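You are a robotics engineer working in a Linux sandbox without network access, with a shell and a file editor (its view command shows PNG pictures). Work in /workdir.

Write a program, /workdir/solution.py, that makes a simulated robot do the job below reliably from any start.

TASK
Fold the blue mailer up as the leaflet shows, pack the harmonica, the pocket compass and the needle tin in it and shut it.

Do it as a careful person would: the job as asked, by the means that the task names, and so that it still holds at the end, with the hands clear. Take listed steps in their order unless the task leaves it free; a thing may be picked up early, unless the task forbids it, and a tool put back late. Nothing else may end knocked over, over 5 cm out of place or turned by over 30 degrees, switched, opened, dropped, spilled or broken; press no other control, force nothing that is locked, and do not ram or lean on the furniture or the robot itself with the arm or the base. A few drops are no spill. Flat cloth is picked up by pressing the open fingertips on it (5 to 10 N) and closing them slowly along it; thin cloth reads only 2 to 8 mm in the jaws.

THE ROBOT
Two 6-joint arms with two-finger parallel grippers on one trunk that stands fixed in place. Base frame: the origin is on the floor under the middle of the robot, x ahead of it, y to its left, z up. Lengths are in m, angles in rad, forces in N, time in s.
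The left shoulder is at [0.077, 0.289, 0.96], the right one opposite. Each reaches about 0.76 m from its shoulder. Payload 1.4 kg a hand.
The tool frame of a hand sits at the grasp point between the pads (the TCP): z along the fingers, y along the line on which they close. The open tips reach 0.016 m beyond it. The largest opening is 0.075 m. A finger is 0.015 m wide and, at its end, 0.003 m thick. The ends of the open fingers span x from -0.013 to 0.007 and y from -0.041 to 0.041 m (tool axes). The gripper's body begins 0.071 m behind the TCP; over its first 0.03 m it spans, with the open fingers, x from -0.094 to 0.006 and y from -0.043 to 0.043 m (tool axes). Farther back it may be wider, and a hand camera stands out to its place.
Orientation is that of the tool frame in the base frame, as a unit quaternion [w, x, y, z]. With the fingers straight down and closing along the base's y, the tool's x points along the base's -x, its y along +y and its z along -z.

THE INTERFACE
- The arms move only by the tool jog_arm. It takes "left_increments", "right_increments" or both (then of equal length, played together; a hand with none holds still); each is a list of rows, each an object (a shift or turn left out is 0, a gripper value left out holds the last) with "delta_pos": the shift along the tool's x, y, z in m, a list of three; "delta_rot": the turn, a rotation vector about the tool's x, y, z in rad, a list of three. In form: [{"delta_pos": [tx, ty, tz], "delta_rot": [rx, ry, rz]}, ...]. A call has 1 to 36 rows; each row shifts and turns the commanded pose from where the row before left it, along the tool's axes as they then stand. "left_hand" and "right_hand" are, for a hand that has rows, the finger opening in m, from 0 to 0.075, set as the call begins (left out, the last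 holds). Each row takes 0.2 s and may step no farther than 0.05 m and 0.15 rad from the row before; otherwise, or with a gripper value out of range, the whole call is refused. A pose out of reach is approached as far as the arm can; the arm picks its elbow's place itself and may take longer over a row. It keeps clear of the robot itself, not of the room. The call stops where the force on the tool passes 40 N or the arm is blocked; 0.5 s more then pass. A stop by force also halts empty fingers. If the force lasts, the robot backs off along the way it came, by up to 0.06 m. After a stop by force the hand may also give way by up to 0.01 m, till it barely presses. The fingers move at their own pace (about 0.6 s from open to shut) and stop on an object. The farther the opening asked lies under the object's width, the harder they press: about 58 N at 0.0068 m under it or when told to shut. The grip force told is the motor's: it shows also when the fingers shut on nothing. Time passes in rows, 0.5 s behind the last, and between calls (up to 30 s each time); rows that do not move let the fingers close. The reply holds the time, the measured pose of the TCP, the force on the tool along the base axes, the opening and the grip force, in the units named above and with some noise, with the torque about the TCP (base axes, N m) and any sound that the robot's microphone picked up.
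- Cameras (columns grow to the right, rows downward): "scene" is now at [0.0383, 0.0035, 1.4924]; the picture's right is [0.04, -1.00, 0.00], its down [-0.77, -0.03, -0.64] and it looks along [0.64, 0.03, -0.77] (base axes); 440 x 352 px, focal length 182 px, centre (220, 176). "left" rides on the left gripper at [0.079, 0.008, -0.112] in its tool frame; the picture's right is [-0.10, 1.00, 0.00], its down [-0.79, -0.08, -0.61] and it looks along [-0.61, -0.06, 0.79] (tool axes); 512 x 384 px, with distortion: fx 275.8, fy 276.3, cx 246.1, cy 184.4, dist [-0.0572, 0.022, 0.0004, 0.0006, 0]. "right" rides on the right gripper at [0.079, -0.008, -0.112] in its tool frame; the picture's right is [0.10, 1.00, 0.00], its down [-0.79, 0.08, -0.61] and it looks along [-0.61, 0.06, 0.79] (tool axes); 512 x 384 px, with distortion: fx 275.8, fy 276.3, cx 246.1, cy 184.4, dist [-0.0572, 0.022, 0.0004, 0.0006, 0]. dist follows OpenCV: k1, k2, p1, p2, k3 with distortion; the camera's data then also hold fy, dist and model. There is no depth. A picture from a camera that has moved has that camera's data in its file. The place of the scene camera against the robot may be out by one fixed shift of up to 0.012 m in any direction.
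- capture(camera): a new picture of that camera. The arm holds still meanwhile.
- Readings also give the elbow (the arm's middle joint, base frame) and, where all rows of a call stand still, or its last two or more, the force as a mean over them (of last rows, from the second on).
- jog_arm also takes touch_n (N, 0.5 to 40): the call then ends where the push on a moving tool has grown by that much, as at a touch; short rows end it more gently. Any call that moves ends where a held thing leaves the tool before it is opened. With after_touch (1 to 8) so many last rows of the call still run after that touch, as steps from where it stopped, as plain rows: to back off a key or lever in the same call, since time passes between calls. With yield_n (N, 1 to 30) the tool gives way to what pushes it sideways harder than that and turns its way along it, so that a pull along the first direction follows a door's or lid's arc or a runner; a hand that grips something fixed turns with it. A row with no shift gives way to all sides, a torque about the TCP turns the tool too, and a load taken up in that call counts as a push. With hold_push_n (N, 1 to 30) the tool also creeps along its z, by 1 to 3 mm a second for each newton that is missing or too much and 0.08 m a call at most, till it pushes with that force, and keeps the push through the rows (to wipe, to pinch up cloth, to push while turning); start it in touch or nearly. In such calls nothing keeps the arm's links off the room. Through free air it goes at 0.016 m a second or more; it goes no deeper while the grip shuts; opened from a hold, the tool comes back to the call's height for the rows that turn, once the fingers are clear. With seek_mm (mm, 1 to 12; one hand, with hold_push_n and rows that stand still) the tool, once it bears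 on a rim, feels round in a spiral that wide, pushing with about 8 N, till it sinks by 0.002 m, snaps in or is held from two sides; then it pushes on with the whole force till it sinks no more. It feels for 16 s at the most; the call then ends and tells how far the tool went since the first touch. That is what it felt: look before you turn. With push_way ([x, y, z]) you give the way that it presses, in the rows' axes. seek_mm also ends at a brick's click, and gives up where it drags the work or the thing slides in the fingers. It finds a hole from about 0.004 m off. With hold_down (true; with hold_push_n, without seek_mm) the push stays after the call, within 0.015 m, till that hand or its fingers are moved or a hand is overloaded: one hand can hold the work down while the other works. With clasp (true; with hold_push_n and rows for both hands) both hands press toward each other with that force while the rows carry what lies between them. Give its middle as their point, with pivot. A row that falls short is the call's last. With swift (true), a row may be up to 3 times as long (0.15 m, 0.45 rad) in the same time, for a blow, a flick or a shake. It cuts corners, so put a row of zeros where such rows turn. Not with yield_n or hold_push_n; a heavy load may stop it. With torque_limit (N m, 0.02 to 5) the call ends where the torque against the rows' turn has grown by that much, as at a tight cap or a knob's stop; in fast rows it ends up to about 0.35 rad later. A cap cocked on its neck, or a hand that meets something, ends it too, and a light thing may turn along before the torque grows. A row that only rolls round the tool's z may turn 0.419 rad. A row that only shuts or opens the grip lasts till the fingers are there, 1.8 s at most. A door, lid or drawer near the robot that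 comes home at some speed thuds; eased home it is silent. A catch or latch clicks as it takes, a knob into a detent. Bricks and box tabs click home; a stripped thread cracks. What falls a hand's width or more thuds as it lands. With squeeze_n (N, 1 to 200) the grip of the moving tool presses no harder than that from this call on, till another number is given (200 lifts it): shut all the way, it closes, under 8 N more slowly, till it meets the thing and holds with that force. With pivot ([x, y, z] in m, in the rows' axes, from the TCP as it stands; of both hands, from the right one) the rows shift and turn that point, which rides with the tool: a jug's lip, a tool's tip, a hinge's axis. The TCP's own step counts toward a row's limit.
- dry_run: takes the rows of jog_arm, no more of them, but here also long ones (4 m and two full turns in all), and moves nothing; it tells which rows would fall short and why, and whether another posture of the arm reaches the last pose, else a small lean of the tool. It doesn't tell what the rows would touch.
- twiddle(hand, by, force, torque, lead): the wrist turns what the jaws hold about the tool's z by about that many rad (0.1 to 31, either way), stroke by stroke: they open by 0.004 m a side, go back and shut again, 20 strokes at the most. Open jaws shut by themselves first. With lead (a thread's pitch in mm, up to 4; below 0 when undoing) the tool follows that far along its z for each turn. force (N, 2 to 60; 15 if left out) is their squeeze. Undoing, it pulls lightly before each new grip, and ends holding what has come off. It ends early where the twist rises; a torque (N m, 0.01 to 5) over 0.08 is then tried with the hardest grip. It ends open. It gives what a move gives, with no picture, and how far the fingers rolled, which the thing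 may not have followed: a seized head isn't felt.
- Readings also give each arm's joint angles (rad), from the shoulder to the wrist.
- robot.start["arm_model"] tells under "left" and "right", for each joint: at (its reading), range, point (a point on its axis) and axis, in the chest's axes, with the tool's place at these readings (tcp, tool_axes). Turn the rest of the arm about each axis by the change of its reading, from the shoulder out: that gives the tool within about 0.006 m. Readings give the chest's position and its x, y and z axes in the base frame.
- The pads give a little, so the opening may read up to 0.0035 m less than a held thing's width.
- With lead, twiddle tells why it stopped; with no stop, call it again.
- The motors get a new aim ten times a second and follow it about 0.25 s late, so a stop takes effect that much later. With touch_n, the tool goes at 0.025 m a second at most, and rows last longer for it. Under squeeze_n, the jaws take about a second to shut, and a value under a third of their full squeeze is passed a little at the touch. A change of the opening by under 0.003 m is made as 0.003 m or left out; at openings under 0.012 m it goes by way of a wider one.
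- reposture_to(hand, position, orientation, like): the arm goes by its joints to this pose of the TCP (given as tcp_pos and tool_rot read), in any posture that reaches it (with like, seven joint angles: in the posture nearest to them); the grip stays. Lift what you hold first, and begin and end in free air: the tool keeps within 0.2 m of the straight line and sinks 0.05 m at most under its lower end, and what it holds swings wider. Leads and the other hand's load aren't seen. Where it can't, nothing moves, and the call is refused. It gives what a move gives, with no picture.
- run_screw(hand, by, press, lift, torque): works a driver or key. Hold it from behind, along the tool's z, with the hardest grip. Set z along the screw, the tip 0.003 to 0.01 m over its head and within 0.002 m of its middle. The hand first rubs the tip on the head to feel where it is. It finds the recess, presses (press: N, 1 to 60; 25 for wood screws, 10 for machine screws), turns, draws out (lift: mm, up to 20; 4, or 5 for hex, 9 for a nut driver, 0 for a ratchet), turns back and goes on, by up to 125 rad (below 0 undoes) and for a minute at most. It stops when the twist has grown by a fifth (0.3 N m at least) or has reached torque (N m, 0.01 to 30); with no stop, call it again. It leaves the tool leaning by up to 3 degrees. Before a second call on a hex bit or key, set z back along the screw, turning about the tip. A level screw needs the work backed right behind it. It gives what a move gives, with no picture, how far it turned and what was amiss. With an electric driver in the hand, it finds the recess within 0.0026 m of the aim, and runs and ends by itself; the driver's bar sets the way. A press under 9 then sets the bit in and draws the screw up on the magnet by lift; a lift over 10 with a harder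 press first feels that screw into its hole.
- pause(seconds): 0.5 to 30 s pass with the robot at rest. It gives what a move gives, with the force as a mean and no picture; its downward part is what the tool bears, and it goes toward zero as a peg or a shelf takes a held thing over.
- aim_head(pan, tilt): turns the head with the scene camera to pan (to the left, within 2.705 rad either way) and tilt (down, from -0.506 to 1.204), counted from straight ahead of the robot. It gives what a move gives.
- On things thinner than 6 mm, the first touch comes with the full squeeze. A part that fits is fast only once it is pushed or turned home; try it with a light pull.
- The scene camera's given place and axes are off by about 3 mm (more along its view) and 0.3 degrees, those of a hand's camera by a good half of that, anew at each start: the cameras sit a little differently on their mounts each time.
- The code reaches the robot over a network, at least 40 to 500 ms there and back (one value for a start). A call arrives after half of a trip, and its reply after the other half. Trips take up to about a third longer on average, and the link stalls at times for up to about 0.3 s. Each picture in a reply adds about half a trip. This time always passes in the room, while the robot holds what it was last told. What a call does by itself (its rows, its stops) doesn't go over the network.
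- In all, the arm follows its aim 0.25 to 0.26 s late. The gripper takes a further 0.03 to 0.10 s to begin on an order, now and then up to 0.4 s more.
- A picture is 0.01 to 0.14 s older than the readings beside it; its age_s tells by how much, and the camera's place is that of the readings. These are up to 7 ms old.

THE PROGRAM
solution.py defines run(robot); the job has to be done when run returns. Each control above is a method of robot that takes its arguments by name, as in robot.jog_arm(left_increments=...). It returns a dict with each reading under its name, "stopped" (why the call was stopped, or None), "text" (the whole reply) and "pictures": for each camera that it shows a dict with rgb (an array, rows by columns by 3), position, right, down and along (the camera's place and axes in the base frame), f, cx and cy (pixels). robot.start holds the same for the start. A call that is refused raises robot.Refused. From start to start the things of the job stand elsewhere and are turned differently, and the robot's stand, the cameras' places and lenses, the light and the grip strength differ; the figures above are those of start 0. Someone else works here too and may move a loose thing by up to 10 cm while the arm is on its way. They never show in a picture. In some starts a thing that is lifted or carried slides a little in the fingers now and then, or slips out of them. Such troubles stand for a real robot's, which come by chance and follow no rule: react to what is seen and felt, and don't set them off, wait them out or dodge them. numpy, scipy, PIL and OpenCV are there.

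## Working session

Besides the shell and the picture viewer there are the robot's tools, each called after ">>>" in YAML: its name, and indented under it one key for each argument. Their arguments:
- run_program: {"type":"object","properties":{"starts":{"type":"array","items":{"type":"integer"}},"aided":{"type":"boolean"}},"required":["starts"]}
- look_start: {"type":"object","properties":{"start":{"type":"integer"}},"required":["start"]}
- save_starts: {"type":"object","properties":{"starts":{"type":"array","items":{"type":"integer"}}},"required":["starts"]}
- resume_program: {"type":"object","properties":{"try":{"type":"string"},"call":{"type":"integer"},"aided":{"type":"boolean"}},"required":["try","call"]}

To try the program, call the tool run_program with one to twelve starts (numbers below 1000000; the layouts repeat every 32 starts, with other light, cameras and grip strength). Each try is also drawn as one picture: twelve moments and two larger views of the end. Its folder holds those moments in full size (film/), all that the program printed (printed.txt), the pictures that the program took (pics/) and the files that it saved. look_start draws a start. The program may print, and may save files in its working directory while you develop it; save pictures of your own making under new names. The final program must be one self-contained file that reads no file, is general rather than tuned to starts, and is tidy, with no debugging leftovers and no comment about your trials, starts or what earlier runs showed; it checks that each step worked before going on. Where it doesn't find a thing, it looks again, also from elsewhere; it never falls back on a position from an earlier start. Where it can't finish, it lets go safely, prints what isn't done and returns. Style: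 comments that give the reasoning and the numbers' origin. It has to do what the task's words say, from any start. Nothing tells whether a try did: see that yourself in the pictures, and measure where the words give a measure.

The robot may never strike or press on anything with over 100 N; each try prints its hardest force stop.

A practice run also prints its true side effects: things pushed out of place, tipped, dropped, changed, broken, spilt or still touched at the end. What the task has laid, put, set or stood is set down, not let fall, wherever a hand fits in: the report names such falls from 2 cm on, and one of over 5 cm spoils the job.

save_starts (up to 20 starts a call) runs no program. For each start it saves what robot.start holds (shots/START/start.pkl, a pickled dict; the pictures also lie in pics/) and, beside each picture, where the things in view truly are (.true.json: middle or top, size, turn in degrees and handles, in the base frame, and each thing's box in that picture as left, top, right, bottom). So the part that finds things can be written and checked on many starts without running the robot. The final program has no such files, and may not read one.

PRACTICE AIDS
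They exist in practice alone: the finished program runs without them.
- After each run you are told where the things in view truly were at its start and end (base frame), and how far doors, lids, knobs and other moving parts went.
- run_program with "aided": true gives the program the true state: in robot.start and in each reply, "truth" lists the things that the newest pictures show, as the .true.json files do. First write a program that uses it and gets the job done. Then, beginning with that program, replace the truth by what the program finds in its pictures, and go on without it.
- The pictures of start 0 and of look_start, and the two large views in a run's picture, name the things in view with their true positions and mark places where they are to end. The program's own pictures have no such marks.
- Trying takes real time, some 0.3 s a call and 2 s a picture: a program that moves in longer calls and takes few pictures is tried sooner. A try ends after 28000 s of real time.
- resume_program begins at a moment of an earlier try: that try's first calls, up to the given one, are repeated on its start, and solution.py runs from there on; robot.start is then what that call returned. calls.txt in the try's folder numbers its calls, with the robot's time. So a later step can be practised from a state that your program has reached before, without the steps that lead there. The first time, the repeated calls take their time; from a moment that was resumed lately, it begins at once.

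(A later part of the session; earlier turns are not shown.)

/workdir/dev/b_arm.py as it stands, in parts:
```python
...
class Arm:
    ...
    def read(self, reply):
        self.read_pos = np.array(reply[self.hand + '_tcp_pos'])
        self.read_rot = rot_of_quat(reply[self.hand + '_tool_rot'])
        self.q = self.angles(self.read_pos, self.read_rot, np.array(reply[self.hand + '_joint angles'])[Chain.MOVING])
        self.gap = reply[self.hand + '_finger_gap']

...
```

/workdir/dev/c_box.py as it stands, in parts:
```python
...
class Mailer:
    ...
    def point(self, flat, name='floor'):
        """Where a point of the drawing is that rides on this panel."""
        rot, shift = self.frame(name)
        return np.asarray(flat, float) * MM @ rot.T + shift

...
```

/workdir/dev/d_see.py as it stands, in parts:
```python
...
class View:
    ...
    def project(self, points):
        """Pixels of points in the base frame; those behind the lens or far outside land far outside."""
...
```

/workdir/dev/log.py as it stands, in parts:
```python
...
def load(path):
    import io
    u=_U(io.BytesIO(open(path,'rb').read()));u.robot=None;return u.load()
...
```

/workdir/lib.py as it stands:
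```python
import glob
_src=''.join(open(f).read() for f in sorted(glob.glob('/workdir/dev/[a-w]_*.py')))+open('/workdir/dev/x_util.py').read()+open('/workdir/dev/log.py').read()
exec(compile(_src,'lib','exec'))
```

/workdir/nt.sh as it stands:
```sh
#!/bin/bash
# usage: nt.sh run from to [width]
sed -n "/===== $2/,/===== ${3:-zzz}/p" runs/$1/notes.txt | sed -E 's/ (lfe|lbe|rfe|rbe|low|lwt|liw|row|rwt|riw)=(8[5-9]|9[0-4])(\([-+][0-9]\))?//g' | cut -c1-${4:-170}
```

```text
truly, at the end (base frame, m): blue mailer left wall top middle [0.413, 0.133, 0.804], turned to 92.7 degrees (shut 90.0, open 0.0); blue mailer left outer wall middle [0.413, 0.137, 0.773], turned to 89.6 degrees (shut 90.0, open 0.0); blue mailer left inner wall middle [0.413, 0.129, 0.774], turned to 86.7 degrees (shut 90.0, open 0.0); blue mailer left lid wing middle [0.414, 0.124, 0.779], turned to 92.6 degrees (shut 90.0, open 0.0); blue mailer lid middle [0.415, 0.048, 0.802], turned to 91.4 degrees (shut 90.0, open 0.0); blue mailer front wall middle [0.363, 0.047, 0.773], turned to 89.2 degrees (shut 90.0, open 0.0); blue mailer tuck flap middle [0.366, 0.047, 0.772], turned to 88.2 degrees (shut 90.0, open 0.0); copper shield can middle [0.355, -0.62, 0.773], turned -90.0 degrees; blue mailer right wall top middle [0.416, -0.037, 0.804], turned to 92.1 degrees (shut 90.0, open 0.0); blue mailer right outer wall middle [0.416, -0.04, 0.773], turned to 89.6 degrees (shut 90.0, open 0.0); blue mailer right inner wall middle [0.416, -0.033, 0.774], turned to 87.2 degrees (shut 90.0, open 0.0); blue mailer back wall middle [0.465, 0.049, 0.773], turned to 91.2 degrees (shut 90.0, open 0.0); blue mailer right lid wing middle [0.417, -0.027, 0.779], turned to 95.3 degrees (shut 90.0, open 0.0);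 silvered amplifier tube middle [0.477, -0.632, 0.79], turned -90.0 degrees; silvered amplifier tube middle [0.543, -0.599, 0.79], turned -90.0 degrees; copper shield can middle [0.355, -0.71, 0.773], turned -90.0 degrees
truly, parts that move: blue mailer left front ear turns from 90 (shut) to 0 (open) degrees: -0 at the start, -27.9 to 152.3 on the way, 89.4 at the end; blue mailer front wall turns from 90 (shut) to 0 (open) degrees: 0 at the start, 0 to 146.9 on the way, 89.2 at the end; blue mailer left outer wall turns from 90 (shut) to 0 (open) degrees: -0 at the start, -0 to 90.4 on the way, 89.6 at the end; blue mailer left wall top turns from 90 (shut) to 0 (open) degrees: -0 at the start, -0 to 99.7 on the way, 92.7 at the end; blue mailer right inner wall turns from 90 (shut) to 0 (open) degrees: -0 at the start, -0 to 110.9 on the way, 87.2 at the end; blue mailer right wall top turns from 90 (shut) to 0 (open) degrees: -0 at the start, -0.1 to 99.6 on the way, 92.1 at the end; blue mailer left inner wall turns from 90 (shut) to 0 (open) degrees: -0 at the start, -0.1 to 110.3 on the way, 86.7 at the end; blue mailer right outer wall turns from 90 (shut) to 0 (open) degrees: -0 at the start, -0.6 to 90.4 on the way, 89.6 at the end
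all steps done

start 155: the program ran to its end; ended at 1767 s after 1411 calls; force stops 0; side effects: none; picture: runs/090_start155/film.png
truly, at the start (base frame, m): blue mailer middle [0.366, -0.03, 0.741], turned -98.0 degrees; harmonica middle [0.444, -0.217, 0.748], turned 4.0 degrees; blue mailer inside top [0.37, -0.031, 0.743], turned -98.0 degrees; pocket compass middle [0.554, -0.281, 0.748], turned -153.0 degrees; needle tin middle [0.38, 0.274, 0.748], turned 84.0 degrees; blue mailer right wall top middle [0.344, -0.184, 0.741], turned to -0.0 degrees (shut 90.0, open 0.0); blue mailer right outer wall middle [0.349, -0.149, 0.741], turned to -0.0 degrees (shut 90.0, open 0.0); blue mailer right inner wall middle [0.339, -0.217, 0.741], turned to -0.0 degrees (shut 90.0, open 0.0); blue mailer right back ear middle [0.431, -0.148, 0.741], turned to 0.0 degrees (shut 90.0, open 0.0); blue mailer right front ear middle [0.27, -0.125, 0.741], turned to -0.0 degrees (shut 90.0, open 0.0); blue mailer left front ear middle [0.3, 0.088, 0.741], turned to -0.0 degrees (shut 90.0, open 0.0); blue mailer back wall middle [0.448, -0.042, 0.741], turned to -0.0 degrees (shut 90.0, open 0.0); blue mailer right lid wing middle [0.514, -0.152, 0.741], turned to 0.0 degrees (shut 90.0, open 0.0); blue mailer front wall middle [0.284, -0.019, 0.741], turned to 0.0 degrees (shut 90.0, open 0.0); blue mailer left outer wall middle [0.383, 0.089, 0.741], turned to -0.0 degrees (shut 90.0, open 0.0); blue mailer left wall top middle [0.387, 0.123, 0.741], turned to -0.0 degrees (shut 90.0, open 0.0)
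truly, at the end (base frame, m): copper shield can middle [0.355, -0.52, 0.773], turned -90.0 degrees; blue mailer left wall top middle [0.392, 0.135, 0.804], turned to 91.5 degrees (shut 90.0, open 0.0); blue mailer left outer wall middle [0.392, 0.139, 0.773], turned to 89.6 degrees (shut 90.0, open 0.0); blue mailer left inner wall middle [0.392, 0.132, 0.774], turned to 87.8 degrees (shut 90.0, open 0.0); blue mailer left lid wing middle [0.394, 0.123, 0.78], turned to 100.8 degrees (shut 90.0, open 0.0); silvered amplifier tube middle [0.477, -0.532, 0.79], turned -90.0 degrees; blue mailer lid middle [0.395, 0.05, 0.802], turned to 91.5 degrees (shut 90.0, open 0.0); copper shield can middle [0.355, -0.61, 0.773], turned -90.0 degrees; silvered amplifier tube middle [0.543, -0.499, 0.79], turned -90.0 degrees; blue mailer front wall middle [0.342, 0.049, 0.773], turned to 89.2 degrees (shut 90.0, open 0.0); blue mailer right wall top middle [0.397, -0.035, 0.804], turned to 91.8 degrees (shut 90.0, open 0.0); amber detector tube middle [0.477, -0.598, 0.79], turned -90.0 degrees; blue mailer right outer wall middle [0.397, -0.038, 0.773], turned to 89.6 degrees (shut 90.0, open 0.0); blue mailer right inner wall middle [0.397, -0.031, 0.774], turned to 87.5 degrees (shut 90.0, open 0.0); blue mailer back wall middle [0.445, 0.052, 0.773], turned to 91.2 degrees (shut 90.0, open 0.0); blue mailer right lid wing middle [0.398, -0.026, 0.779], turned to 91.2 degrees (shut 90.0, open 0.0)
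truly, parts that move: blue mailer right wall top turns from 90 (shut) to 0 (open) degrees: -0 at the start, -0 to 99.5 on the way, 91.8 at the end; blue mailer right outer wall turns from 90 (shut) to 0 (open) degrees: -0 at the start, -0 to 90.4 on the way, 89.6 at the end; blue mailer right inner wall turns from 90 (shut) to 0 (open) degrees: -0 at the start, -0.1 to 111.7 on the way, 87.5 at the end; blue mailer right back ear turns from 90 (shut) to 0 (open) degrees: 0 at the start, -29.2 to 144.3 on the way, 89.5 at the end; blue mailer right front ear turns from 90 (shut) to 0 (open) degrees: -0 at the start, -27.2 to 144.9 on the way, 89.4 at the end; blue mailer left front ear turns from 90 (shut) to 0 (open) degrees: -0 at the start, -27.2 to 146.2 on the way, 89.4 at the end; blue mailer back wall turns from 90 (shut) to 0 (open) degrees: -0 at the start, -0.1 to 147.4 on the way, 91.2 at the end; blue mailer right lid wing turns from 90 (shut) to 0 (open) degrees: 0 at the start, 0 to 162.8 on the way, 91.2 at the end
1309 trouble: Trouble('the tuck flap does not pass the front wall') @ close_lid:2155<shut:2329
all steps done

start 157: the program ran to its end; ended at 2323 s after 1377 calls; force stops 0; side effects: none; picture: runs/090_start157/film.png
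truly, at the start (base frame, m): blue mailer middle [0.443, 0.099, 0.741], turned -130.0 degrees; harmonica middle [0.403, -0.124, 0.748], turned -30.0 degrees; blue mailer inside top [0.446, 0.097, 0.743], turned -130.0 degrees; pocket compass middle [0.377, -0.277, 0.748], turned 119.0 degrees; needle tin middle [0.457, 0.321, 0.748], turned -63.0 degrees; blue mailer right inner wall middle [0.322, -0.046, 0.741], turned to -0.0 degrees (shut 90.0, open 0.0); blue mailer right wall top middle [0.344, -0.02, 0.741], turned to -0.0 degrees (shut 90.0, open 0.0); blue mailer right outer wall middle [0.366, 0.007, 0.741], turned to -0.0 degrees (shut 90.0, open 0.0); blue mailer right back ear middle [0.437, -0.036, 0.741], turned to 0.0 degrees (shut 90.0, open 0.0); blue mailer front wall middle [0.38, 0.152, 0.741], turned to 0.0 degrees (shut 90.0, open 0.0); blue mailer right front ear middle [0.312, 0.069, 0.741], turned to -0.0 degrees (shut 90.0, open 0.0); blue mailer right lid wing middle [0.505, -0.083, 0.741], turned to 0.0 degrees (shut 90.0, open 0.0); blue mailer left front ear middle [0.449, 0.234, 0.741], turned to -0.0 degrees (shut 90.0, open 0.0); blue mailer back wall middle [0.507, 0.046, 0.741], turned to -0.0 degrees (shut 90.0, open 0.0); blue mailer left outer wall middle [0.52, 0.192, 0.741], turned to -0.0 degrees (shut 90.0, open 0.0); blue mailer lid middle [0.57, -0.006, 0.741], turned to -0.0 degrees (shut 90.0, open 0.0)
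truly, at the end (base frame, m): copper shield can middle [0.355, -0.52, 0.773], turned -90.0 degrees; blue mailer left wall top middle [0.419, 0.133, 0.804], turned to 92.5 degrees (shut 90.0, open 0.0); blue mailer left outer wall middle [0.419, 0.136, 0.773], turned to 89.6 degrees (shut 90.0, open 0.0); blue mailer left inner wall middle [0.419, 0.129, 0.774], turned to 86.8 degrees (shut 90.0, open 0.0); blue mailer left lid wing middle [0.421, 0.122, 0.779], turned to 96.2 degrees (shut 90.0, open 0.0); silvered amplifier tube middle [0.477, -0.532, 0.79], turned -90.0 degrees; silvered amplifier tube middle [0.543, -0.499, 0.79], turned -90.0 degrees; copper shield can middle [0.355, -0.61, 0.773], turned -90.0 degrees; blue mailer lid middle [0.419, 0.048, 0.802], turned to 91.5 degrees (shut 90.0, open 0.0); blue mailer front wall middle [0.366, 0.048, 0.773], turned to 89.2 degrees (shut 90.0, open 0.0); blue mailer tuck flap middle [0.369, 0.048, 0.772], turned to 88.1 degrees (shut 90.0, open 0.0); blue mailer right wall top middle [0.417, -0.037, 0.804], turned to 92.6 degrees (shut 90.0, open 0.0); amber detector tube middle [0.477, -0.598, 0.79], turned -90.0 degrees; blue mailer right outer wall middle [0.417, -0.041, 0.773], turned to 89.6 degrees (shut 90.0, open 0.0); blue mailer right inner wall middle [0.417, -0.034, 0.774], turned to 86.7 degrees (shut 90.0, open 0.0); silvered amplifier tube middle [0.543, -0.565, 0.79], turned -90.0 degrees
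truly, parts that move: blue mailer right inner wall turns from 90 (shut) to 0 (open) degrees: -0 at the start, -0 to 109.8 on the way, 86.7 at the end; blue mailer right wall top turns from 90 (shut) to 0 (open) degrees: -0 at the start, -0.2 to 99.3 on the way, 92.6 at the end; blue mailer right outer wall turns from 90 (shut) to 0 (open) degrees: -0 at the start, -0 to 90.4 on the way, 89.6 at the end; blue mailer right back ear turns from 90 (shut) to 0 (open) degrees: 0 at the start, -31 to 140.9 on the way, 89.5 at the end; blue mailer front wall turns from 90 (shut) to 0 (open) degrees: 0 at the start, 0 to 146 on the way, 89.2 at the end; blue mailer right front ear turns from 90 (shut) to 0 (open) degrees: -0 at the start, -26.7 to 146.8 on the way, 89.4 at the end; blue mailer right lid wing turns from 90 (shut) to 0 (open) degrees: 0 at the start, -0.2 to 171 on the way, 102.5 at the end; blue mailer left front ear turns from 90 (shut) to 0 (open) degrees: -0 at the start, -26.7 to 150 on the way, 89.4 at the end
all steps done

start 158: the program ran to its end; ended at 1871 s after 1432 calls; force stops 1, the hardest at 40 N; side effects: none; picture: runs/090_start158/film.png
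truly, at the start (base frame, m): blue mailer middle [0.475, -0.051, 0.741], turned -101.0 degrees; harmonica middle [0.522, -0.274, 0.748], turned 100.0 degrees; blue mailer inside top [0.479, -0.052, 0.743], turned -101.0 degrees; pocket compass middle [0.364, -0.402, 0.748], turned -140.0 degrees; copper shield can middle [0.405, -0.62, 0.773], turned -90.0 degrees; copper shield can middle [0.405, -0.71, 0.773], turned -90.0 degrees; blue mailer left front ear middle [0.417, 0.071, 0.741], turned to -0.0 degrees (shut 90.0, open 0.0); blue mailer front wall middle [0.394, -0.034, 0.741], turned to 0.0 degrees (shut 90.0, open 0.0); silvered amplifier tube middle [0.527, -0.632, 0.79], turned -90.0 degrees; amber detector tube middle [0.527, -0.698, 0.79], turned -90.0 degrees; blue mailer right front ear middle [0.374, -0.14, 0.741], turned to -0.0 degrees (shut 90.0, open 0.0); blue mailer left outer wall middle [0.499, 0.067, 0.741], turned to -0.0 degrees (shut 90.0, open 0.0); blue mailer left wall top middle [0.506, 0.101, 0.741], turned to -0.0 degrees (shut 90.0, open 0.0); silvered amplifier tube middle [0.593, -0.599, 0.79], turned -90.0 degrees; blue mailer left inner wall middle [0.513, 0.134, 0.741], turned to -0.0 degrees (shut 90.0, open 0.0); tube holder middle [0.56, -0.665, 0.748], turned -90.0 degrees
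truly, at the end (base frame, m): blue mailer left wall top middle [0.421, 0.126, 0.804], turned to 92.1 degrees (shut 90.0, open 0.0); blue mailer left outer wall middle [0.421, 0.129, 0.773], turned to 89.6 degrees (shut 90.0, open 0.0); blue mailer left inner wall middle [0.421, 0.122, 0.774], turned to 87.2 degrees (shut 90.0, open 0.0); blue mailer left lid wing middle [0.422, 0.113, 0.78], turned to 101.6 degrees (shut 90.0, open 0.0); blue mailer right wall top middle [0.414, -0.045, 0.804], turned to 91.2 degrees (shut 90.0, open 0.0); blue mailer front wall middle [0.365, 0.043, 0.773], turned to 89.2 degrees (shut 90.0, open 0.0); blue mailer lid middle [0.418, 0.04, 0.802], turned to 91.5 degrees (shut 90.0, open 0.0); blue mailer tuck flap middle [0.369, 0.043, 0.772], turned to 88.1 degrees (shut 90.0, open 0.0); blue mailer right outer wall middle [0.413, -0.048, 0.773], turned to 89.6 degrees (shut 90.0, open 0.0); copper shield can middle [0.405, -0.62, 0.773], turned -90.0 degrees; blue mailer right inner wall middle [0.414, -0.041, 0.774], turned to 88.2 degrees (shut 90.0, open 0.0); blue mailer right lid wing middle [0.416, -0.033, 0.779], turned to 98.1 degrees (shut 90.0, open 0.0); blue mailer back wall middle [0.468, 0.038, 0.773], turned to 91.2 degrees (shut 90.0, open 0.0); silvered amplifier tube middle [0.527, -0.632, 0.79], turned -90.0 degrees; copper shield can middle [0.405, -0.71, 0.773], turned -90.0 degrees; silvered amplifier tube middle [0.593, -0.599, 0.79], turned -90.0 degrees
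truly, parts that move: blue mailer left front ear turns from 90 (shut) to 0 (open) degrees: -0 at the start, -25 to 149.4 on the way, 89.4 at the end; blue mailer front wall turns from 90 (shut) to 0 (open) degrees: 0 at the start, 0 to 145.5 on the way, 89.2 at the end; blue mailer right front ear turns from 90 (shut) to 0 (open) degrees: -0 at the start, -25 to 145.4 on the way, 89.4 at the end; blue mailer left outer wall turns from 90 (shut) to 0 (open) degrees: -0 at the start, -0.2 to 90.4 on the way, 89.6 at the end; blue mailer left wall top turns from 90 (shut) to 0 (open) degrees: -0 at the start, -0 to 98.8 on the way, 92.1 at the end; blue mailer left inner wall turns from 90 (shut) to 0 (open) degrees: -0 at the start, -0.1 to 110.9 on the way, 87.2 at the end; blue mailer right inner wall turns from 90 (shut) to 0 (open) degrees: -0 at the start, -0.1 to 110 on the way, 88.2 at the end; blue mailer right wall top turns from 90 (shut) to 0 (open) degrees: -0 at the start, -0 to 99.4 on the way, 91.2 at the end
all steps done

start 132: the program ran to its end; ended at 1696 s after 1313 calls; force stops 0; side effects: none; picture: runs/090_start132/film.png
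truly, at the start (base frame, m): blue mailer middle [0.323, -0.031, 0.741], turned -105.0 degrees; harmonica middle [0.415, -0.311, 0.748], turned -53.0 degrees; blue mailer inside top [0.326, -0.032, 0.743], turned -105.0 degrees; pocket compass middle [0.562, -0.34, 0.748], turned -72.0 degrees; needle tin middle [0.265, 0.284, 0.748], turned 21.0 degrees; blue mailer left outer wall middle [0.355, 0.085, 0.741], turned to -0.0 degrees (shut 90.0, open 0.0); blue mailer left front ear middle [0.273, 0.095, 0.741], turned to -0.0 degrees (shut 90.0, open 0.0); blue mailer left wall top middle [0.364, 0.118, 0.741], turned to -0.0 degrees (shut 90.0, open 0.0); blue mailer left inner wall middle [0.373, 0.151, 0.741], turned to -0.0 degrees (shut 90.0, open 0.0); blue mailer front wall middle [0.243, -0.009, 0.741], turned to 0.0 degrees (shut 90.0, open 0.0); blue mailer left back ear middle [0.43, 0.051, 0.741], turned to 0.0 degrees (shut 90.0, open 0.0); blue mailer back wall middle [0.403, -0.053, 0.741], turned to -0.0 degrees (shut 90.0, open 0.0); blue mailer right wall top middle [0.281, -0.18, 0.741], turned to -0.0 degrees (shut 90.0, open 0.0); blue mailer right outer wall middle [0.291, -0.147, 0.741], turned to -0.0 degrees (shut 90.0, open 0.0); blue mailer right inner wall middle [0.272, -0.213, 0.741], turned to -0.0 degrees (shut 90.0, open 0.0); blue mailer left lid wing middle [0.508, 0.022, 0.741], turned to 0.0 degrees (shut 90.0, open 0.0)
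truly, at the end (base frame, m): blue mailer left wall top middle [0.398, 0.141, 0.804], turned to 92.5 degrees (shut 90.0, open 0.0); blue mailer left outer wall middle [0.398, 0.144, 0.773], turned to 89.6 degrees (shut 90.0, open 0.0); blue mailer left inner wall middle [0.398, 0.137, 0.774], turned to 86.8 degrees (shut 90.0, open 0.0); blue mailer left lid wing middle [0.4, 0.13, 0.779], turned to 97.3 degrees (shut 90.0, open 0.0); blue mailer lid middle [0.4, 0.056, 0.802], turned to 91.5 degrees (shut 90.0, open 0.0); blue mailer front wall middle [0.348, 0.055, 0.773], turned to 89.2 degrees (shut 90.0, open 0.0); copper shield can middle [0.305, -0.62, 0.773], turned -90.0 degrees; blue mailer right wall top middle [0.402, -0.029, 0.804], turned to 92.2 degrees (shut 90.0, open 0.0); blue mailer back wall middle [0.451, 0.057, 0.773], turned to 91.2 degrees (shut 90.0, open 0.0); blue mailer right outer wall middle [0.402, -0.033, 0.773], turned to 89.6 degrees (shut 90.0, open 0.0); silvered amplifier tube middle [0.427, -0.632, 0.79], turned -90.0 degrees; silvered amplifier tube middle [0.493, -0.599, 0.79], turned -90.0 degrees; blue mailer right inner wall middle [0.402, -0.025, 0.774], turned to 87.2 degrees (shut 90.0, open 0.0); blue mailer right lid wing middle [0.404, -0.016, 0.78], turned to 102.0 degrees (shut 90.0, open 0.0); silvered amplifier tube middle [0.493, -0.665, 0.79], turned -90.0 degrees; copper shield can middle [0.305, -0.71, 0.773], turned -90.0 degrees
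truly, parts that move: blue mailer left outer wall turns from 90 (shut) to 0 (open) degrees: -0 at the start, -0 to 90.4 on the way, 89.6 at the end; blue mailer left front ear turns from 90 (shut) to 0 (open) degrees: -0 at the start, -25.6 to 148.1 on the way, 89.4 at the end; blue mailer left wall top turns from 90 (shut) to 0 (open) degrees: -0 at the start, -0.1 to 99.2 on the way, 92.5 at the end; blue mailer left inner wall turns from 90 (shut) to 0 (open) degrees: -0 at the start, -0.1 to 109.5 on the way, 86.8 at the end; blue mailer front wall turns from 90 (shut) to 0 (open) degrees: 0 at the start, 0 to 145.7 on the way, 89.2 at the end; blue mailer left back ear turns from 90 (shut) to 0 (open) degrees: 0 at the start, -27.9 to 145.9 on the way, 89.5 at the end; blue mailer back wall turns from 90 (shut) to 0 (open) degrees: -0 at the start, -0.1 to 146.5 on the way, 91.2 at the end; blue mailer right wall top turns from 90 (shut) to 0 (open) degrees: -0 at the start, -0 to 99.4 on the way, 92.2 at the end
all steps done

start 139: the program ran to its end; ended at 1604 s after 1316 calls; force stops 1, the hardest at 40 N; side effects: none; picture: runs/090_start139/film.png
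truly, at the start (base frame, m): blue mailer middle [0.398, 0.012, 0.741], turned -60.0 degrees; harmonica middle [0.365, -0.355, 0.748], turned 167.0 degrees; blue mailer inside top [0.402, 0.014, 0.743], turned -60.0 degrees; pocket compass middle [0.509, -0.278, 0.748], turned 79.0 degrees; needle tin middle [0.494, 0.296, 0.748], turned -158.0 degrees; copper shield can middle [0.355, -0.62, 0.773], turned -90.0 degrees; blue mailer left outer wall middle [0.337, 0.115, 0.741], turned to -0.0 degrees (shut 90.0, open 0.0); blue mailer left wall top middle [0.32, 0.145, 0.741], turned to -0.0 degrees (shut 90.0, open 0.0); blue mailer left inner wall middle [0.302, 0.175, 0.741], turned to -0.0 degrees (shut 90.0, open 0.0); blue mailer left front ear middle [0.273, 0.063, 0.741], turned to -0.0 degrees (shut 90.0, open 0.0); blue mailer left back ear middle [0.414, 0.146, 0.741], turned to 0.0 degrees (shut 90.0, open 0.0); copper shield can middle [0.355, -0.71, 0.773], turned -90.0 degrees; silvered amplifier tube middle [0.477, -0.632, 0.79], turned -90.0 degrees; blue mailer front wall middle [0.327, -0.03, 0.741], turned to 0.0 degrees (shut 90.0, open 0.0); blue mailer back wall middle [0.47, 0.054, 0.741], turned to -0.0 degrees (shut 90.0, open 0.0); blue mailer left lid wing middle [0.489, 0.181, 0.741], turned to 0.0 degrees (shut 90.0, open 0.0)
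truly, at the end (base frame, m): blue mailer left wall top middle [0.419, 0.132, 0.804], turned to 92.3 degrees (shut 90.0, open 0.0); blue mailer left outer wall middle [0.419, 0.135, 0.773], turned to 89.6 degrees (shut 90.0, open 0.0); blue mailer left inner wall middle [0.419, 0.128, 0.774], turned to 87.0 degrees (shut 90.0, open 0.0); blue mailer left lid wing middle [0.42, 0.12, 0.78], turned to 100.1 degrees (shut 90.0, open 0.0); blue mailer lid middle [0.418, 0.047, 0.802], turned to 91.4 degrees (shut 90.0, open 0.0); blue mailer front wall middle [0.366, 0.047, 0.773], turned to 89.2 degrees (shut 90.0, open 0.0); copper shield can middle [0.355, -0.62, 0.773], turned -90.0 degrees; blue mailer right wall top middle [0.417, -0.038, 0.804], turned to 92.5 degrees (shut 90.0, open 0.0); blue mailer right outer wall middle [0.417, -0.042, 0.773], turned to 89.6 degrees (shut 90.0, open 0.0); blue mailer right inner wall middle [0.418, -0.034, 0.774], turned to 86.9 degrees (shut 90.0, open 0.0); blue mailer back wall middle [0.469, 0.047, 0.773], turned to 91.2 degrees (shut 90.0, open 0.0); blue mailer right lid wing middle [0.419, -0.025, 0.78], turned to 103.1 degrees (shut 90.0, open 0.0); silvered amplifier tube middle [0.477, -0.632, 0.79], turned -90.0 degrees; silvered amplifier tube middle [0.543, -0.599, 0.79], turned -90.0 degrees; copper shield can middle [0.355, -0.71, 0.773], turned -90.0 degrees
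truly, parts that move: blue mailer left outer wall turns from 90 (shut) to 0 (open) degrees: -0 at the start, -0.7 to 90.4 on the way, 89.6 at the end; blue mailer left wall top turns from 90 (shut) to 0 (open) degrees: -0 at the start, -0.1 to 99.5 on the way, 92.3 at the end; blue mailer left inner wall turns from 90 (shut) to 0 (open) degrees: -0 at the start, -0.1 to 110.1 on the way, 87 at the end; blue mailer left front ear turns from 90 (shut) to 0 (open) degrees: -0 at the start, -27.9 to 146.7 on the way, 89.4 at the end; blue mailer left back ear turns from 90 (shut) to 0 (open) degrees: 0 at the start, -26.4 to 147.7 on the way, 89.4 at the end; blue mailer front wall turns from 90 (shut) to 0 (open) degrees: 0 at the start, 0 to 147 on the way, 89.2 at the end; blue mailer back wall turns from 90 (shut) to 0 (open) degrees: -0 at the start, -0 to 145.9 on the way, 91.2 at the end; blue mailer left lid wing turns from 90 (shut) to 0 (open) degrees: 0 at the start, 0 to 168.2 on the way, 100.1 at the end
all steps done

start 144: the program ran to its end; ended at 1666 s after 1338 calls; force stops 0; side effects: none; picture: runs/090_start144/film.png
truly, at the start (base frame, m): blue mailer middle [0.473, 0.192, 0.741], turned 62.0 degrees; harmonica middle [0.329, -0.192, 0.748], turned -104.0 degrees; blue mailer inside top [0.47, 0.194, 0.743], turned 62.0 degrees; pocket compass middle [0.464, -0.249, 0.748], turned 54.0 degrees; needle tin middle [0.355, 0.456, 0.748], turned 107.0 degrees; blue mailer left inner wall middle [0.384, 0.026, 0.741], turned to -0.0 degrees (shut 90.0, open 0.0); blue mailer left lid wing middle [0.281, 0.182, 0.741], turned to 0.0 degrees (shut 90.0, open 0.0); blue mailer left wall top middle [0.4, 0.056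, 0.741], turned to -0.0 degrees (shut 90.0, open 0.0); blue mailer left back ear middle [0.35, 0.136, 0.741], turned to 0.0 degrees (shut 90.0, open 0.0); blue mailer lid middle [0.328, 0.27, 0.741], turned to -0.0 degrees (shut 90.0, open 0.0); blue mailer left outer wall middle [0.416, 0.087, 0.741], turned to -0.0 degrees (shut 90.0, open 0.0); blue mailer tuck flap middle [0.26, 0.307, 0.741], turned to -0.0 degrees (shut 90.0, open 0.0); blue mailer back wall middle [0.4, 0.232, 0.741], turned to -0.0 degrees (shut 90.0, open 0.0); blue mailer left front ear middle [0.494, 0.059, 0.741], turned to -0.0 degrees (shut 90.0, open 0.0); blue mailer right lid wing middle [0.376, 0.358, 0.741], turned to 0.0 degrees (shut 90.0, open 0.0); blue mailer right back ear middle [0.452, 0.326, 0.741], turned to 0.0 degrees (shut 90.0, open 0.0)
truly, at the end (base frame, m): blue mailer left wall top middle [0.411, 0.14, 0.804], turned to 93.7 degrees (shut 90.0, open 0.0); copper shield can middle [0.355, -0.52, 0.773], turned -90.0 degrees; blue mailer left outer wall middle [0.411, 0.143, 0.773], turned to 89.6 degrees (shut 90.0, open 0.0); blue mailer left inner wall middle [0.411, 0.136, 0.773], turned to 85.6 degrees (shut 90.0, open 0.0); blue mailer left lid wing middle [0.412, 0.128, 0.779], turned to 99.3 degrees (shut 90.0, open 0.0); silvered amplifier tube middle [0.477, -0.532, 0.79], turned -90.0 degrees; blue mailer lid middle [0.413, 0.055, 0.802], turned to 91.5 degrees (shut 90.0, open 0.0); blue mailer front wall middle [0.36, 0.054, 0.773], turned to 89.2 degrees (shut 90.0, open 0.0); copper shield can middle [0.355, -0.61, 0.773], turned -90.0 degrees; silvered amplifier tube middle [0.543, -0.499, 0.79], turned -90.0 degrees; blue mailer right wall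 top middle [0.414, -0.031, 0.804], turned to 92.4 degrees (shut 90.0, open 0.0); amber detector tube middle [0.477, -0.598, 0.79], turned -90.0 degrees; blue mailer right outer wall middle [0.414, -0.034, 0.773], turned to 89.6 degrees (shut 90.0, open 0.0); blue mailer back wall middle [0.463, 0.056, 0.773], turned to 91.2 degrees (shut 90.0, open 0.0); blue mailer right inner wall middle [0.414, -0.027, 0.774], turned to 86.9 degrees (shut 90.0, open 0.0); blue mailer right lid wing middle [0.415, -0.021, 0.779], turned to 93.5 degrees (shut 90.0, open 0.0)
truly, parts that move: blue mailer left inner wall turns from 90 (shut) to 0 (open) degrees: -0 at the start, -0.4 to 110.2 on the way, 85.6 at the end; blue mailer left lid wing turns from 90 (shut) to 0 (open) degrees: 0 at the start, 0 to 171.1 on the way, 99.3 at the end; blue mailer left wall top turns from 90 (shut) to 0 (open) degrees: -0 at the start, -0.3 to 99.7 on the way, 93.7 at the end; blue mailer left back ear turns from 90 (shut) to 0 (open) degrees: 0 at the start, -28.5 to 142.5 on the way, 89.5 at the end; blue mailer lid turns from 90 (shut) to 0 (open) degrees: -0 at the start, -20.7 to 91.5 on the way, 91.5 at the end; blue mailer left outer wall turns from 90 (shut) to 0 (open) degrees: -0 at the start, -0 to 90.4 on the way, 89.6 at the end; blue mailer tuck flap turns from 90 (shut) to 0 (open) degrees: -0 at the start, -0 to 115.4 on the way, 88.1 at the end; blue mailer back wall turns from 90 (shut) to 0 (open) degrees: -0 at the start, -0.1 to 147.2 on the way, 91.2 at the end
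963 trouble: Trouble('stopped in row 4 (right hand): the held thing left the tool; the commanded pose is now the measured one') @ follow:416<travel:12
all steps done
```

```bash
cd /workdir && for r in runs/090_start*; do echo "$r $(grep ' B ' $r/notes.txt | cut -d' ' -f3- | tr -s ' ' | tr '\n' ';')"; done | cut -c1-220; cat > t_b.py <<'EOF'
exec(open('lib.py').read())
import glob
ims=[]
for r in sorted(glob.glob('runs/090_start*')):
    d=load(sorted(glob.glob(r+'/b*.pk'))[-1]);im=d['view'].rgb[::-1,::-1,::-1].copy()[110:,60:450]
    cv2.putText(im,r[-3:],(5,20),0,0.7,(0,255,255),2);ims.append(im)
cv2.imwrite('v/a.png',np.vstack([np.hstack(ims[i:i+4]) for i in (0,4,8)]))
EOF
python3 t_b.py; ./nt.sh 090_start135 right_side left_side 170 | grep -v "held thing" | head -50
```

```text
runs/090_start132 harmonica 0.87 [34.1 -2.5] -90 ;pocket compass 0.92 [-11.3 -28.3] 225.22877819967056 ;needle tin 0.68 [-10.8 29.7] 0 ;
runs/090_start135 harmonica 0.85 [28. -1.9] -90 ;pocket compass 0.89 [-17.2 -26.5] -224.9813997292859 ;needle tin 0.75 [-12.9 31.6] 0 ;
runs/090_start137 harmonica 0.80 [23.8 6.8] -90 ;pocket compass 0.84 [-13.3 -22.4] 146.03492902372122 ;needle tin 0.81 [-14.9 29.5] -6 ;
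runs/090_start138 harmonica 0.85 [24. 2.4] -90 ;pocket compass 0.83 [-15.6 -28.2] -146.1881642817572 ;needle tin 0.82 [-14.5 29.8] 0 ;
runs/090_start139 harmonica 0.84 [28. -1.7] -90 ;pocket compass 0.71 [-21.5 -26.4] 146.61064254422885 ;needle tin 0.75 [-12.6 31.8] -6 ;
runs/090_start142 harmonica 0.80 [38.1 -0.1] -90 ;pocket compass 0.96 [-15.6 -24.2] 135.25093482917345 ;needle tin 0.82 [-12.5 29.8] 0 ;
runs/090_start144 harmonica 0.82 [30. 2.2] -90 ;pocket compass 0.92 [-17.9 -26.1] 134.17966151703604 ;needle tin 0.88 [-10.1 30. ] 0 ;
runs/090_start145 harmonica 0.83 [29.9 4.9] -90 ;pocket compass 0.93 [-11.3 -20.4] -137.08231488517535 ;needle tin 0.77 [-17. 29.5] 0 ;
runs/090_start149 harmonica 0.82 [28. -1.2] -90 ;pocket compass 0.95 [-11.1 -22.5] -134.02093201407126 ;needle tin 0.82 [-11.1 27.6] 0 ;
runs/090_start155 harmonica 0.44 [28. 8.1] -84 ;pocket compass 0.83 [-18. -26.] -42.44495322931575 ;needle tin 0.89 [-7.9 28. ] 0 ;
runs/090_start157 harmonica 0.81 [30.1 -0.6] -90 ;pocket compass 0.88 [-12.9 -24.6] -131.08129212815572 ;needle tin 0.83 [-9.1 25.6] 0 ;
runs/090_start158 harmonica 0.33 [37.9 4.6] -90 ;pocket compass 0.84 [-13.7 -26.2] 219.09804803743563 ;needle tin 0.77 [-12.3 29.9] 0 ;
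774 ===== right_side
780 M hover<pinch 421 -58 -0.0 fw=93 bw=70 l=-6 tf=19 lfe=84 misfit 0.02
789    pinch left back ear left 2.1
796 M tilt_up<fold_side 420 -59 0.1 fw=93 bw=90 l=-4 tf=18 lfe=84 misfit 0.01
830 M true_front<fold_side 419 -58 0.5 fw=91 bw=92 l=-3 tf=15 lfe=84 row=45 misfit 0.02
840 M roll_in<fold_side 421 -60 2.8 fw=88 bw=93 tf=14 lfe=84 rbe=96 row=40 riw=4 misfit 0.02
876    seat (48, 8, 0.3) False
886    seat (48, 5, 0.5) False
896    seat (48, 12, 0.3) False
906    seat (48, 8, 0) False
915 M check<fold_side 429 -54 1.4 fw=87 bw=84 tf=19 lbe=96 row=174 rlw=-4 misfit 0.04
915 915 trouble: Trouble('the right side has not clicked home') @ fold_side:2283
927 M insist 430 -54 1.5 fw=90 bw=84 l=-5 tf=22 lbe=99 row=106 rwt=79 riw=172 misfit 0.05
933 M hover<pinch 431 -52 1.4 fw=90 bw=85 l=-5 tf=20 lbe=100 llw=-4 row=104 rwt=81 riw=174 misfit 0.03
942    pinch left back ear left 2.1
950 M true_front<fold_side 428 -54 1.6 fw=94 bw=92 l=-5 tf=16 llw=-4 row=104 rwt=81 riw=174 misfit 0.03
960 M roll_in<fold_side 435 -56 6.3 fw=71 bw=92 l=-6 tf=24 llw=-4 row=98 rwt=78 riw=171 misfit 0.02
965 M roll_in<fold_side 436 -56 6.6 fw=70 bw=91 l=-6 tf=24 llw=-4 row=95 rwt=76 riw=169 misfit 0.01
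994    seat (48, 8, 0.3) False
1004    seat (48, 5, 0.5) False
1014    seat (48, 12, 0.3) False
1024    seat (48, 8, 0) False
1033 M check<fold_side 438 -51 6.4 fw=72 bw=86 l=-6 tf=23 row=57 riw=101 rlw=-3 misfit 0.03
1033 1033 trouble: Trouble('the right outer wall stands at 57 degrees only') @ check:2187<fold_side:2281
1045 M insist 440 -50 6.3 fw=81 bw=86 l=-7 tf=23 lbe=96 row=54 rwt=48 riw=66 misfit 0.05
1051 M hover<pinch 438 -50 6.2 fw=82 bw=86 l=-7 tf=25 lbe=95 llw=-3 row=51 rwt=47 riw=68 misfit 0.03
1060    pinch left back ear left 2.1
1068 M true_front<fold_side 438 -52 7.8 fw=81 bw=91 l=-7 tf=23 lfe=102 llw=-3 row=55 rwt=30 riw=67 misfit 0.02
1078 M roll_in<fold_side 453 -55 18.3 fw=90 bw=91 l=-7 tf=24 lfe=102 llw=-3 row=50 rwt=41 riw=72 misfit 0.03
1084 M roll_in<fold_side 454 -56 18.4 fw=93 bw=91 l=-6 tf=21 lfe=102 llw=-3 row=51 rwt=46 riw=72 rlw=-3 misfit 0.01
1109    >> seat<<genexpr>  heard: click
1112    seat (48, 8, 0.3) True
1121 M check<fold_side 460 -52 21.2 fw=85 bw=95 l=-10 tf=19 lfe=97 llw=-4 rlw=-8 misfit 0.02
1121 == checkpoint right_side t None
1121 ===== left_side
```

View /workdir/v/a.png

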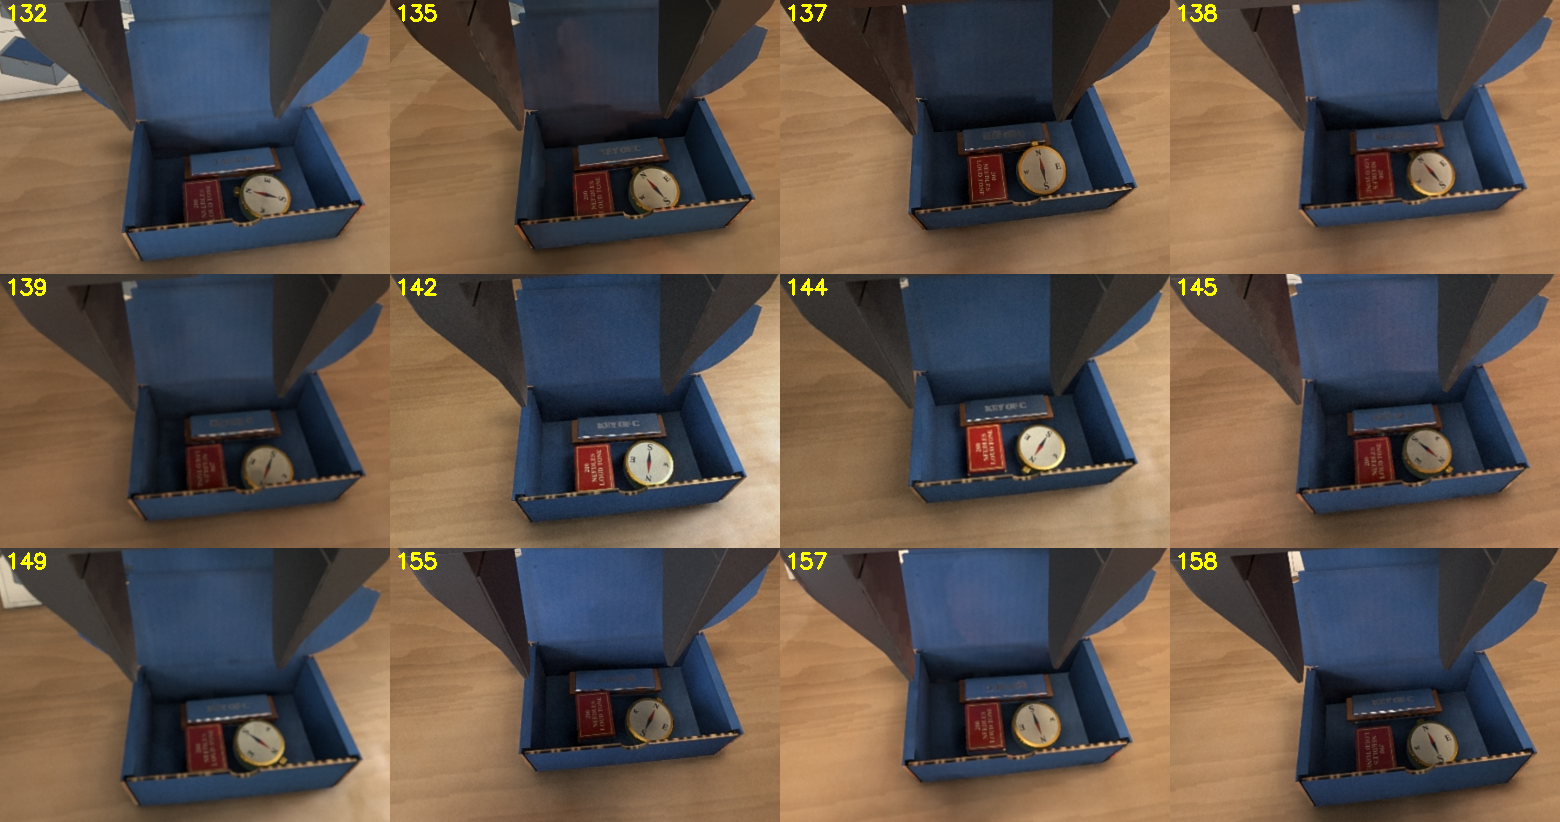

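```bash
cd /workdir && ./nt.sh 090_start137 lay_out start_front 150 | head -70
```

```text
90 ===== lay_out
95 S harmonica 0.97 [ 462. -250.] 78.0
104    take harmonica right True gap 26.6
107 H harmonica 0.13 1.0 
116 S harmonica 0.69 [ 462. -352.] -10.5
116    laid [ 460. -350.]
120 S pocket compass 0.91 [ 451. -140.] 0.0
129    take pocket compass right True gap 47.0
132 H pocket compass 0.38 0.6 
141 S pocket compass 0.91 [ 583. -260.] 52.37970671918084
141    laid [ 580. -260.]
146 S needle tin 0.72 [354. 365.] 25.5
156    take needle tin left True gap 35.5
158 H needle tin 0.21 -5.4 
166 S needle tin 0.79 [339. 450.] 27.0
166    laid [340. 450.]
172 M slide<lay_out 378 116 34.7  misfit 0.00
178 M slide<lay_out 379 15 59.6  misfit 0.01
185 M slide<lay_out 378 14 59.5  misfit 0.01
191 M slide<lay_out 390 1 79.6  misfit 0.01
198 M slide<lay_out 389 1 79.6  misfit 0.01
204 M slide<lay_out 392 2 85.7  misfit 0.01
211 M slide<lay_out 392 2 85.6  misfit 0.01
217 M slide<lay_out 387 1 85.8  misfit 0.00
224 M slide<lay_out 387 1 86.0  misfit 0.01
230 M slide<lay_out 387 1 85.8  misfit 0.00
237 M slide<lay_out 387 1 85.9  misfit 0.01
243 M slide<lay_out 387 1 85.9  misfit 0.00
250 M slide<lay_out 387 1 86.0  misfit 0.01
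256 M slide<lay_out 387 1 85.8  misfit 0.00
263 M slide<lay_out 387 1 86.0  misfit 0.01
269 M slide<lay_out 387 1 85.8  misfit 0.00
276 M slide<lay_out 387 1 86.0  misfit 0.01
282 M slide<lay_out 387 1 85.8  misfit 0.00
289 M slide<lay_out 387 1 86.0  misfit 0.01
295 M slide<lay_out 387 1 85.9  misfit 0.00
302 M slide<lay_out 387 1 86.0  misfit 0.01
308 M slide<lay_out 387 1 85.9  misfit 0.00
315 M slide<lay_out 387 1 86.0  misfit 0.01
321 M slide<lay_out 387 1 86.0  misfit 0.00
321 321 trouble: Trouble('the blank does not slide into place') @ lay_out:1706
333 M insist 387 1 86.0  misfit 0.01
340 M slide<lay_out 387 1 85.9  misfit 0.01
346 M slide<lay_out 392 -2 87.5  misfit 0.01
346 == checkpoint lay_out t None
346 ===== start_front
```

```bash
cd /workdir && cat > t_m.py <<'EOF'
exec(open('lib.py').read())
import sys
rows=[]
for f in sys.argv[1:]:
    d=load(f);ims=[]
    for v in d['views']:
        im=v.rgb[:,:,::-1].copy()
        c=v.project(d['est'].point((0,-30,30))[None])[0].astype(int);r=70 if v.camera.arm is None else 130
        if v.camera.arm is None: r=45
        im=cv2.copyMakeBorder(im,300,300,300,300,cv2.BORDER_CONSTANT);c=np.clip(c,-150,600)+300
        im=im[c[1]-r:c[1]+r,c[0]-r:c[0]+r]
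        if v.camera.arm: im=im[::-1,::-1]
        ims.append(cv2.resize(im,(480,480),interpolation=cv2.INTER_CUBIC))
    rows.append(np.hstack(ims[:3]))
cv2.imwrite('v/a.png',np.vstack(rows))
EOF
python3 t_m.py runs/090_start135/m0915.pk runs/090_start135/m0933.pk; sed -n 12,23p dev/p_fold.py; sed -n 55,99p dev/p_fold.py; awk '$1>=858 && $1<=876' runs/090_start135/log.txt | cut -c1-70
```

```text
    def approach(self, arm, aim, tip, opening, loose=()):
        """Hover at the pose that aim() gives and measure the mailer from there, until the two agree: someone may have
        moved it while the arm was on its way. Returns the last views."""
        for _ in range(3):
            pos, rot = aim()
            self.travel(arm, pos, rot, tip, opening)
            self.body.settle(arm, within=3 * MM, rounds=1)
            views = self.measure(loose)
            if np.linalg.norm(aim()[0] - pos) < 0.015:
                break
        return views

    def hover(self, arm, grip, opening, folds):
        """Look at the mailer from 75 mm before a grip, with the other hand out of the way. Returns the views."""
        def aim():
            pos, rot = grip(self.box.folded(folds))
            return pos - 0.075 * rot[:, 2], rot

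        self.aside(self.body.other(arm))
        return self.approach(arm, aim, TIP, opening)

    def pinch(self, arm, name, grip, opening, folds):
        """Take a panel by its faces, coming in along the fingers. The jaws set the creases to these folds, and
        grip(mailer) gives their pose."""
        self.hover(arm, grip, opening, folds)
        self.box = self.box.folded(folds)
        pos, rot = grip(self.box)
        self.body.follow(Way(arm, TIP).to(pos - 0.06 * rot[:, 2], rot, speed=0.012))
        self.body.settle(arm, within=2 * MM, rounds=2)
        self.body.follow(Way(arm, TIP).to(pos, speed=0.012))
        self.close_on(arm, name)

    def close_on(self, arm, name):
        """Shut in two steps, so that the card isn't knocked aside, and note where the hand sits on the panel.
        A rolled side, three layers thick, is fast to the floor and goes by its name."""
        thickness = (3 if name == 'floor' else 1) * CARD * MM
        self.body.settle(arm, within=1.5 * MM, rounds=2)
        self.body.rest(arm, opening=thickness + 0.006)
        self.body.rest(arm, rows=3, opening=0)
        if abs(arm.gap - thickness) >= 0.002:
            raise Trouble('the %s hand has missed the %s' % (arm.hand, name))
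        pos, rot = arm.pose(arm.q_aim, np.array(TIP) * MM)
        self.held = name, self.box.local(pos, name), self.box.frame(name)[0].T @ rot

    def front_grip(self, arm):
        """The grip on the standing front wall: from above, the hand leaning away along it. Where that is toward the
        robot, a grip no nearer than x = 0.348 keeps the hand's camera 20 mm from the plate that the arms stand on."""
        tilt = rot_x(-30 * arm.side) @ rot_z(-90 * arm.side) @ DOWN
        spot = -90, np.clip((self.box.x - 0.348) / MM, 12, 45) * arm.side, CARD / 2
        return lambda box: (box.point(spot, FRONT), rot_z(box.yaw) @ tilt), 0.036, {FRONT: 90}

    def pinch_tuck(self, arm, fold=16):
        """Take the tuck flap from above. That holds the lid, leaning back so that its wings clear the sides."""
        tilt = rot_y(6 - fold) @ rot_x(-30 * arm.side) @ rot_z(-90 * arm.side) @ DOWN
        spot = 232, 35 * arm.side, CARD / 2
        self.pinch(arm, TUCK, lambda box: (box.point(spot, TUCK), rot_z(box.yaw) @ tilt), 0.06, {LID: -6, TUCK: fold})

858 1252.5 r L[ 0  1 16] 2.1 R[ 0 -2  5] 50.4 steer:1216<roll_in:2073<
859 1253.7 r L[ 0  0 16] 2.1 R[ 1 -1  6] 50.4 steer:1216<roll_in:2073<
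860 1254.9 r L[-1  0 15] 2.1 R[0 0 3] 50.4 steer:1216<roll_in:2073<fol
861 1256.3 r L[ 0  1 14] 2.1 R[1 1 2] 50.1 steer:1216<roll_in:2073<fol
862 1257.5 r L[ 1  0 12] 2.1 R[0 0 2] 50.1 steer:1216<roll_in:2073<fol
863 1258.7 r L[ 0  0 13] 2.1 R[0 0 1] 50.1 steer:1216<roll_in:2073<fol
864 1259.6 r L[ 0  0 15] 2.1 R[0 0 1] 50.1 steer:1216<roll_in:2073<fol
865 1261.0 r L[ 0  0 12] 2.1 R[-1 -2  2] 36.3 roll_in:2075<fold_side:2
866 1263.0 r L[0 2 4] 2.1 R[-2  0  3] 22.5 roll_in:2076<fold_side:2279
867 1265.3 lr L[-1  1 16] 2.1 R[0 0 1] 21.9 roll_in:2076<fold_side:227
868 1266.5 r L[-1  0 15] 2.1 R[0 1 2] 21.9 roll_in:2076<fold_side:2279
869 1267.8 r L[ 0  0 15] 2.1 R[ 1  2 -1] 21.9 seat:2087<roll_in:2078<f
870 1269.8 r L[-1  0 16] 2.1 R[1 2 1] 8.1 rest:425<seat:2088<roll_in:2
871 1271.2 r L[ 0  1 15] 2.1 R[1 1 0] 9.0 rest:425<seat:2089<roll_in:2
872 1273.3 r L[ 1  1 15] 2.1 R[-11  -4  24] 10.2 seat:2090<roll_in:207
873 1274.2 r L[ 1  0 16] 2.1 R[-12  -4  24] 10.2 rest:425<seat:2092<ro
874 1275.7 r L[ 2 -1 14] 2.1 R[-11  -3  30] 10.5 seat:2093<roll_in:207
875 1277.2 r L[ 1  0 15] 2.1 R[-10  -2  29] 10.5 rest:425<seat:2094<ro
876 1278.5 r L[-1  1 15] 2.1 R[-8 -2 30] 18.3 rest:425<seat:2095<roll_
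```

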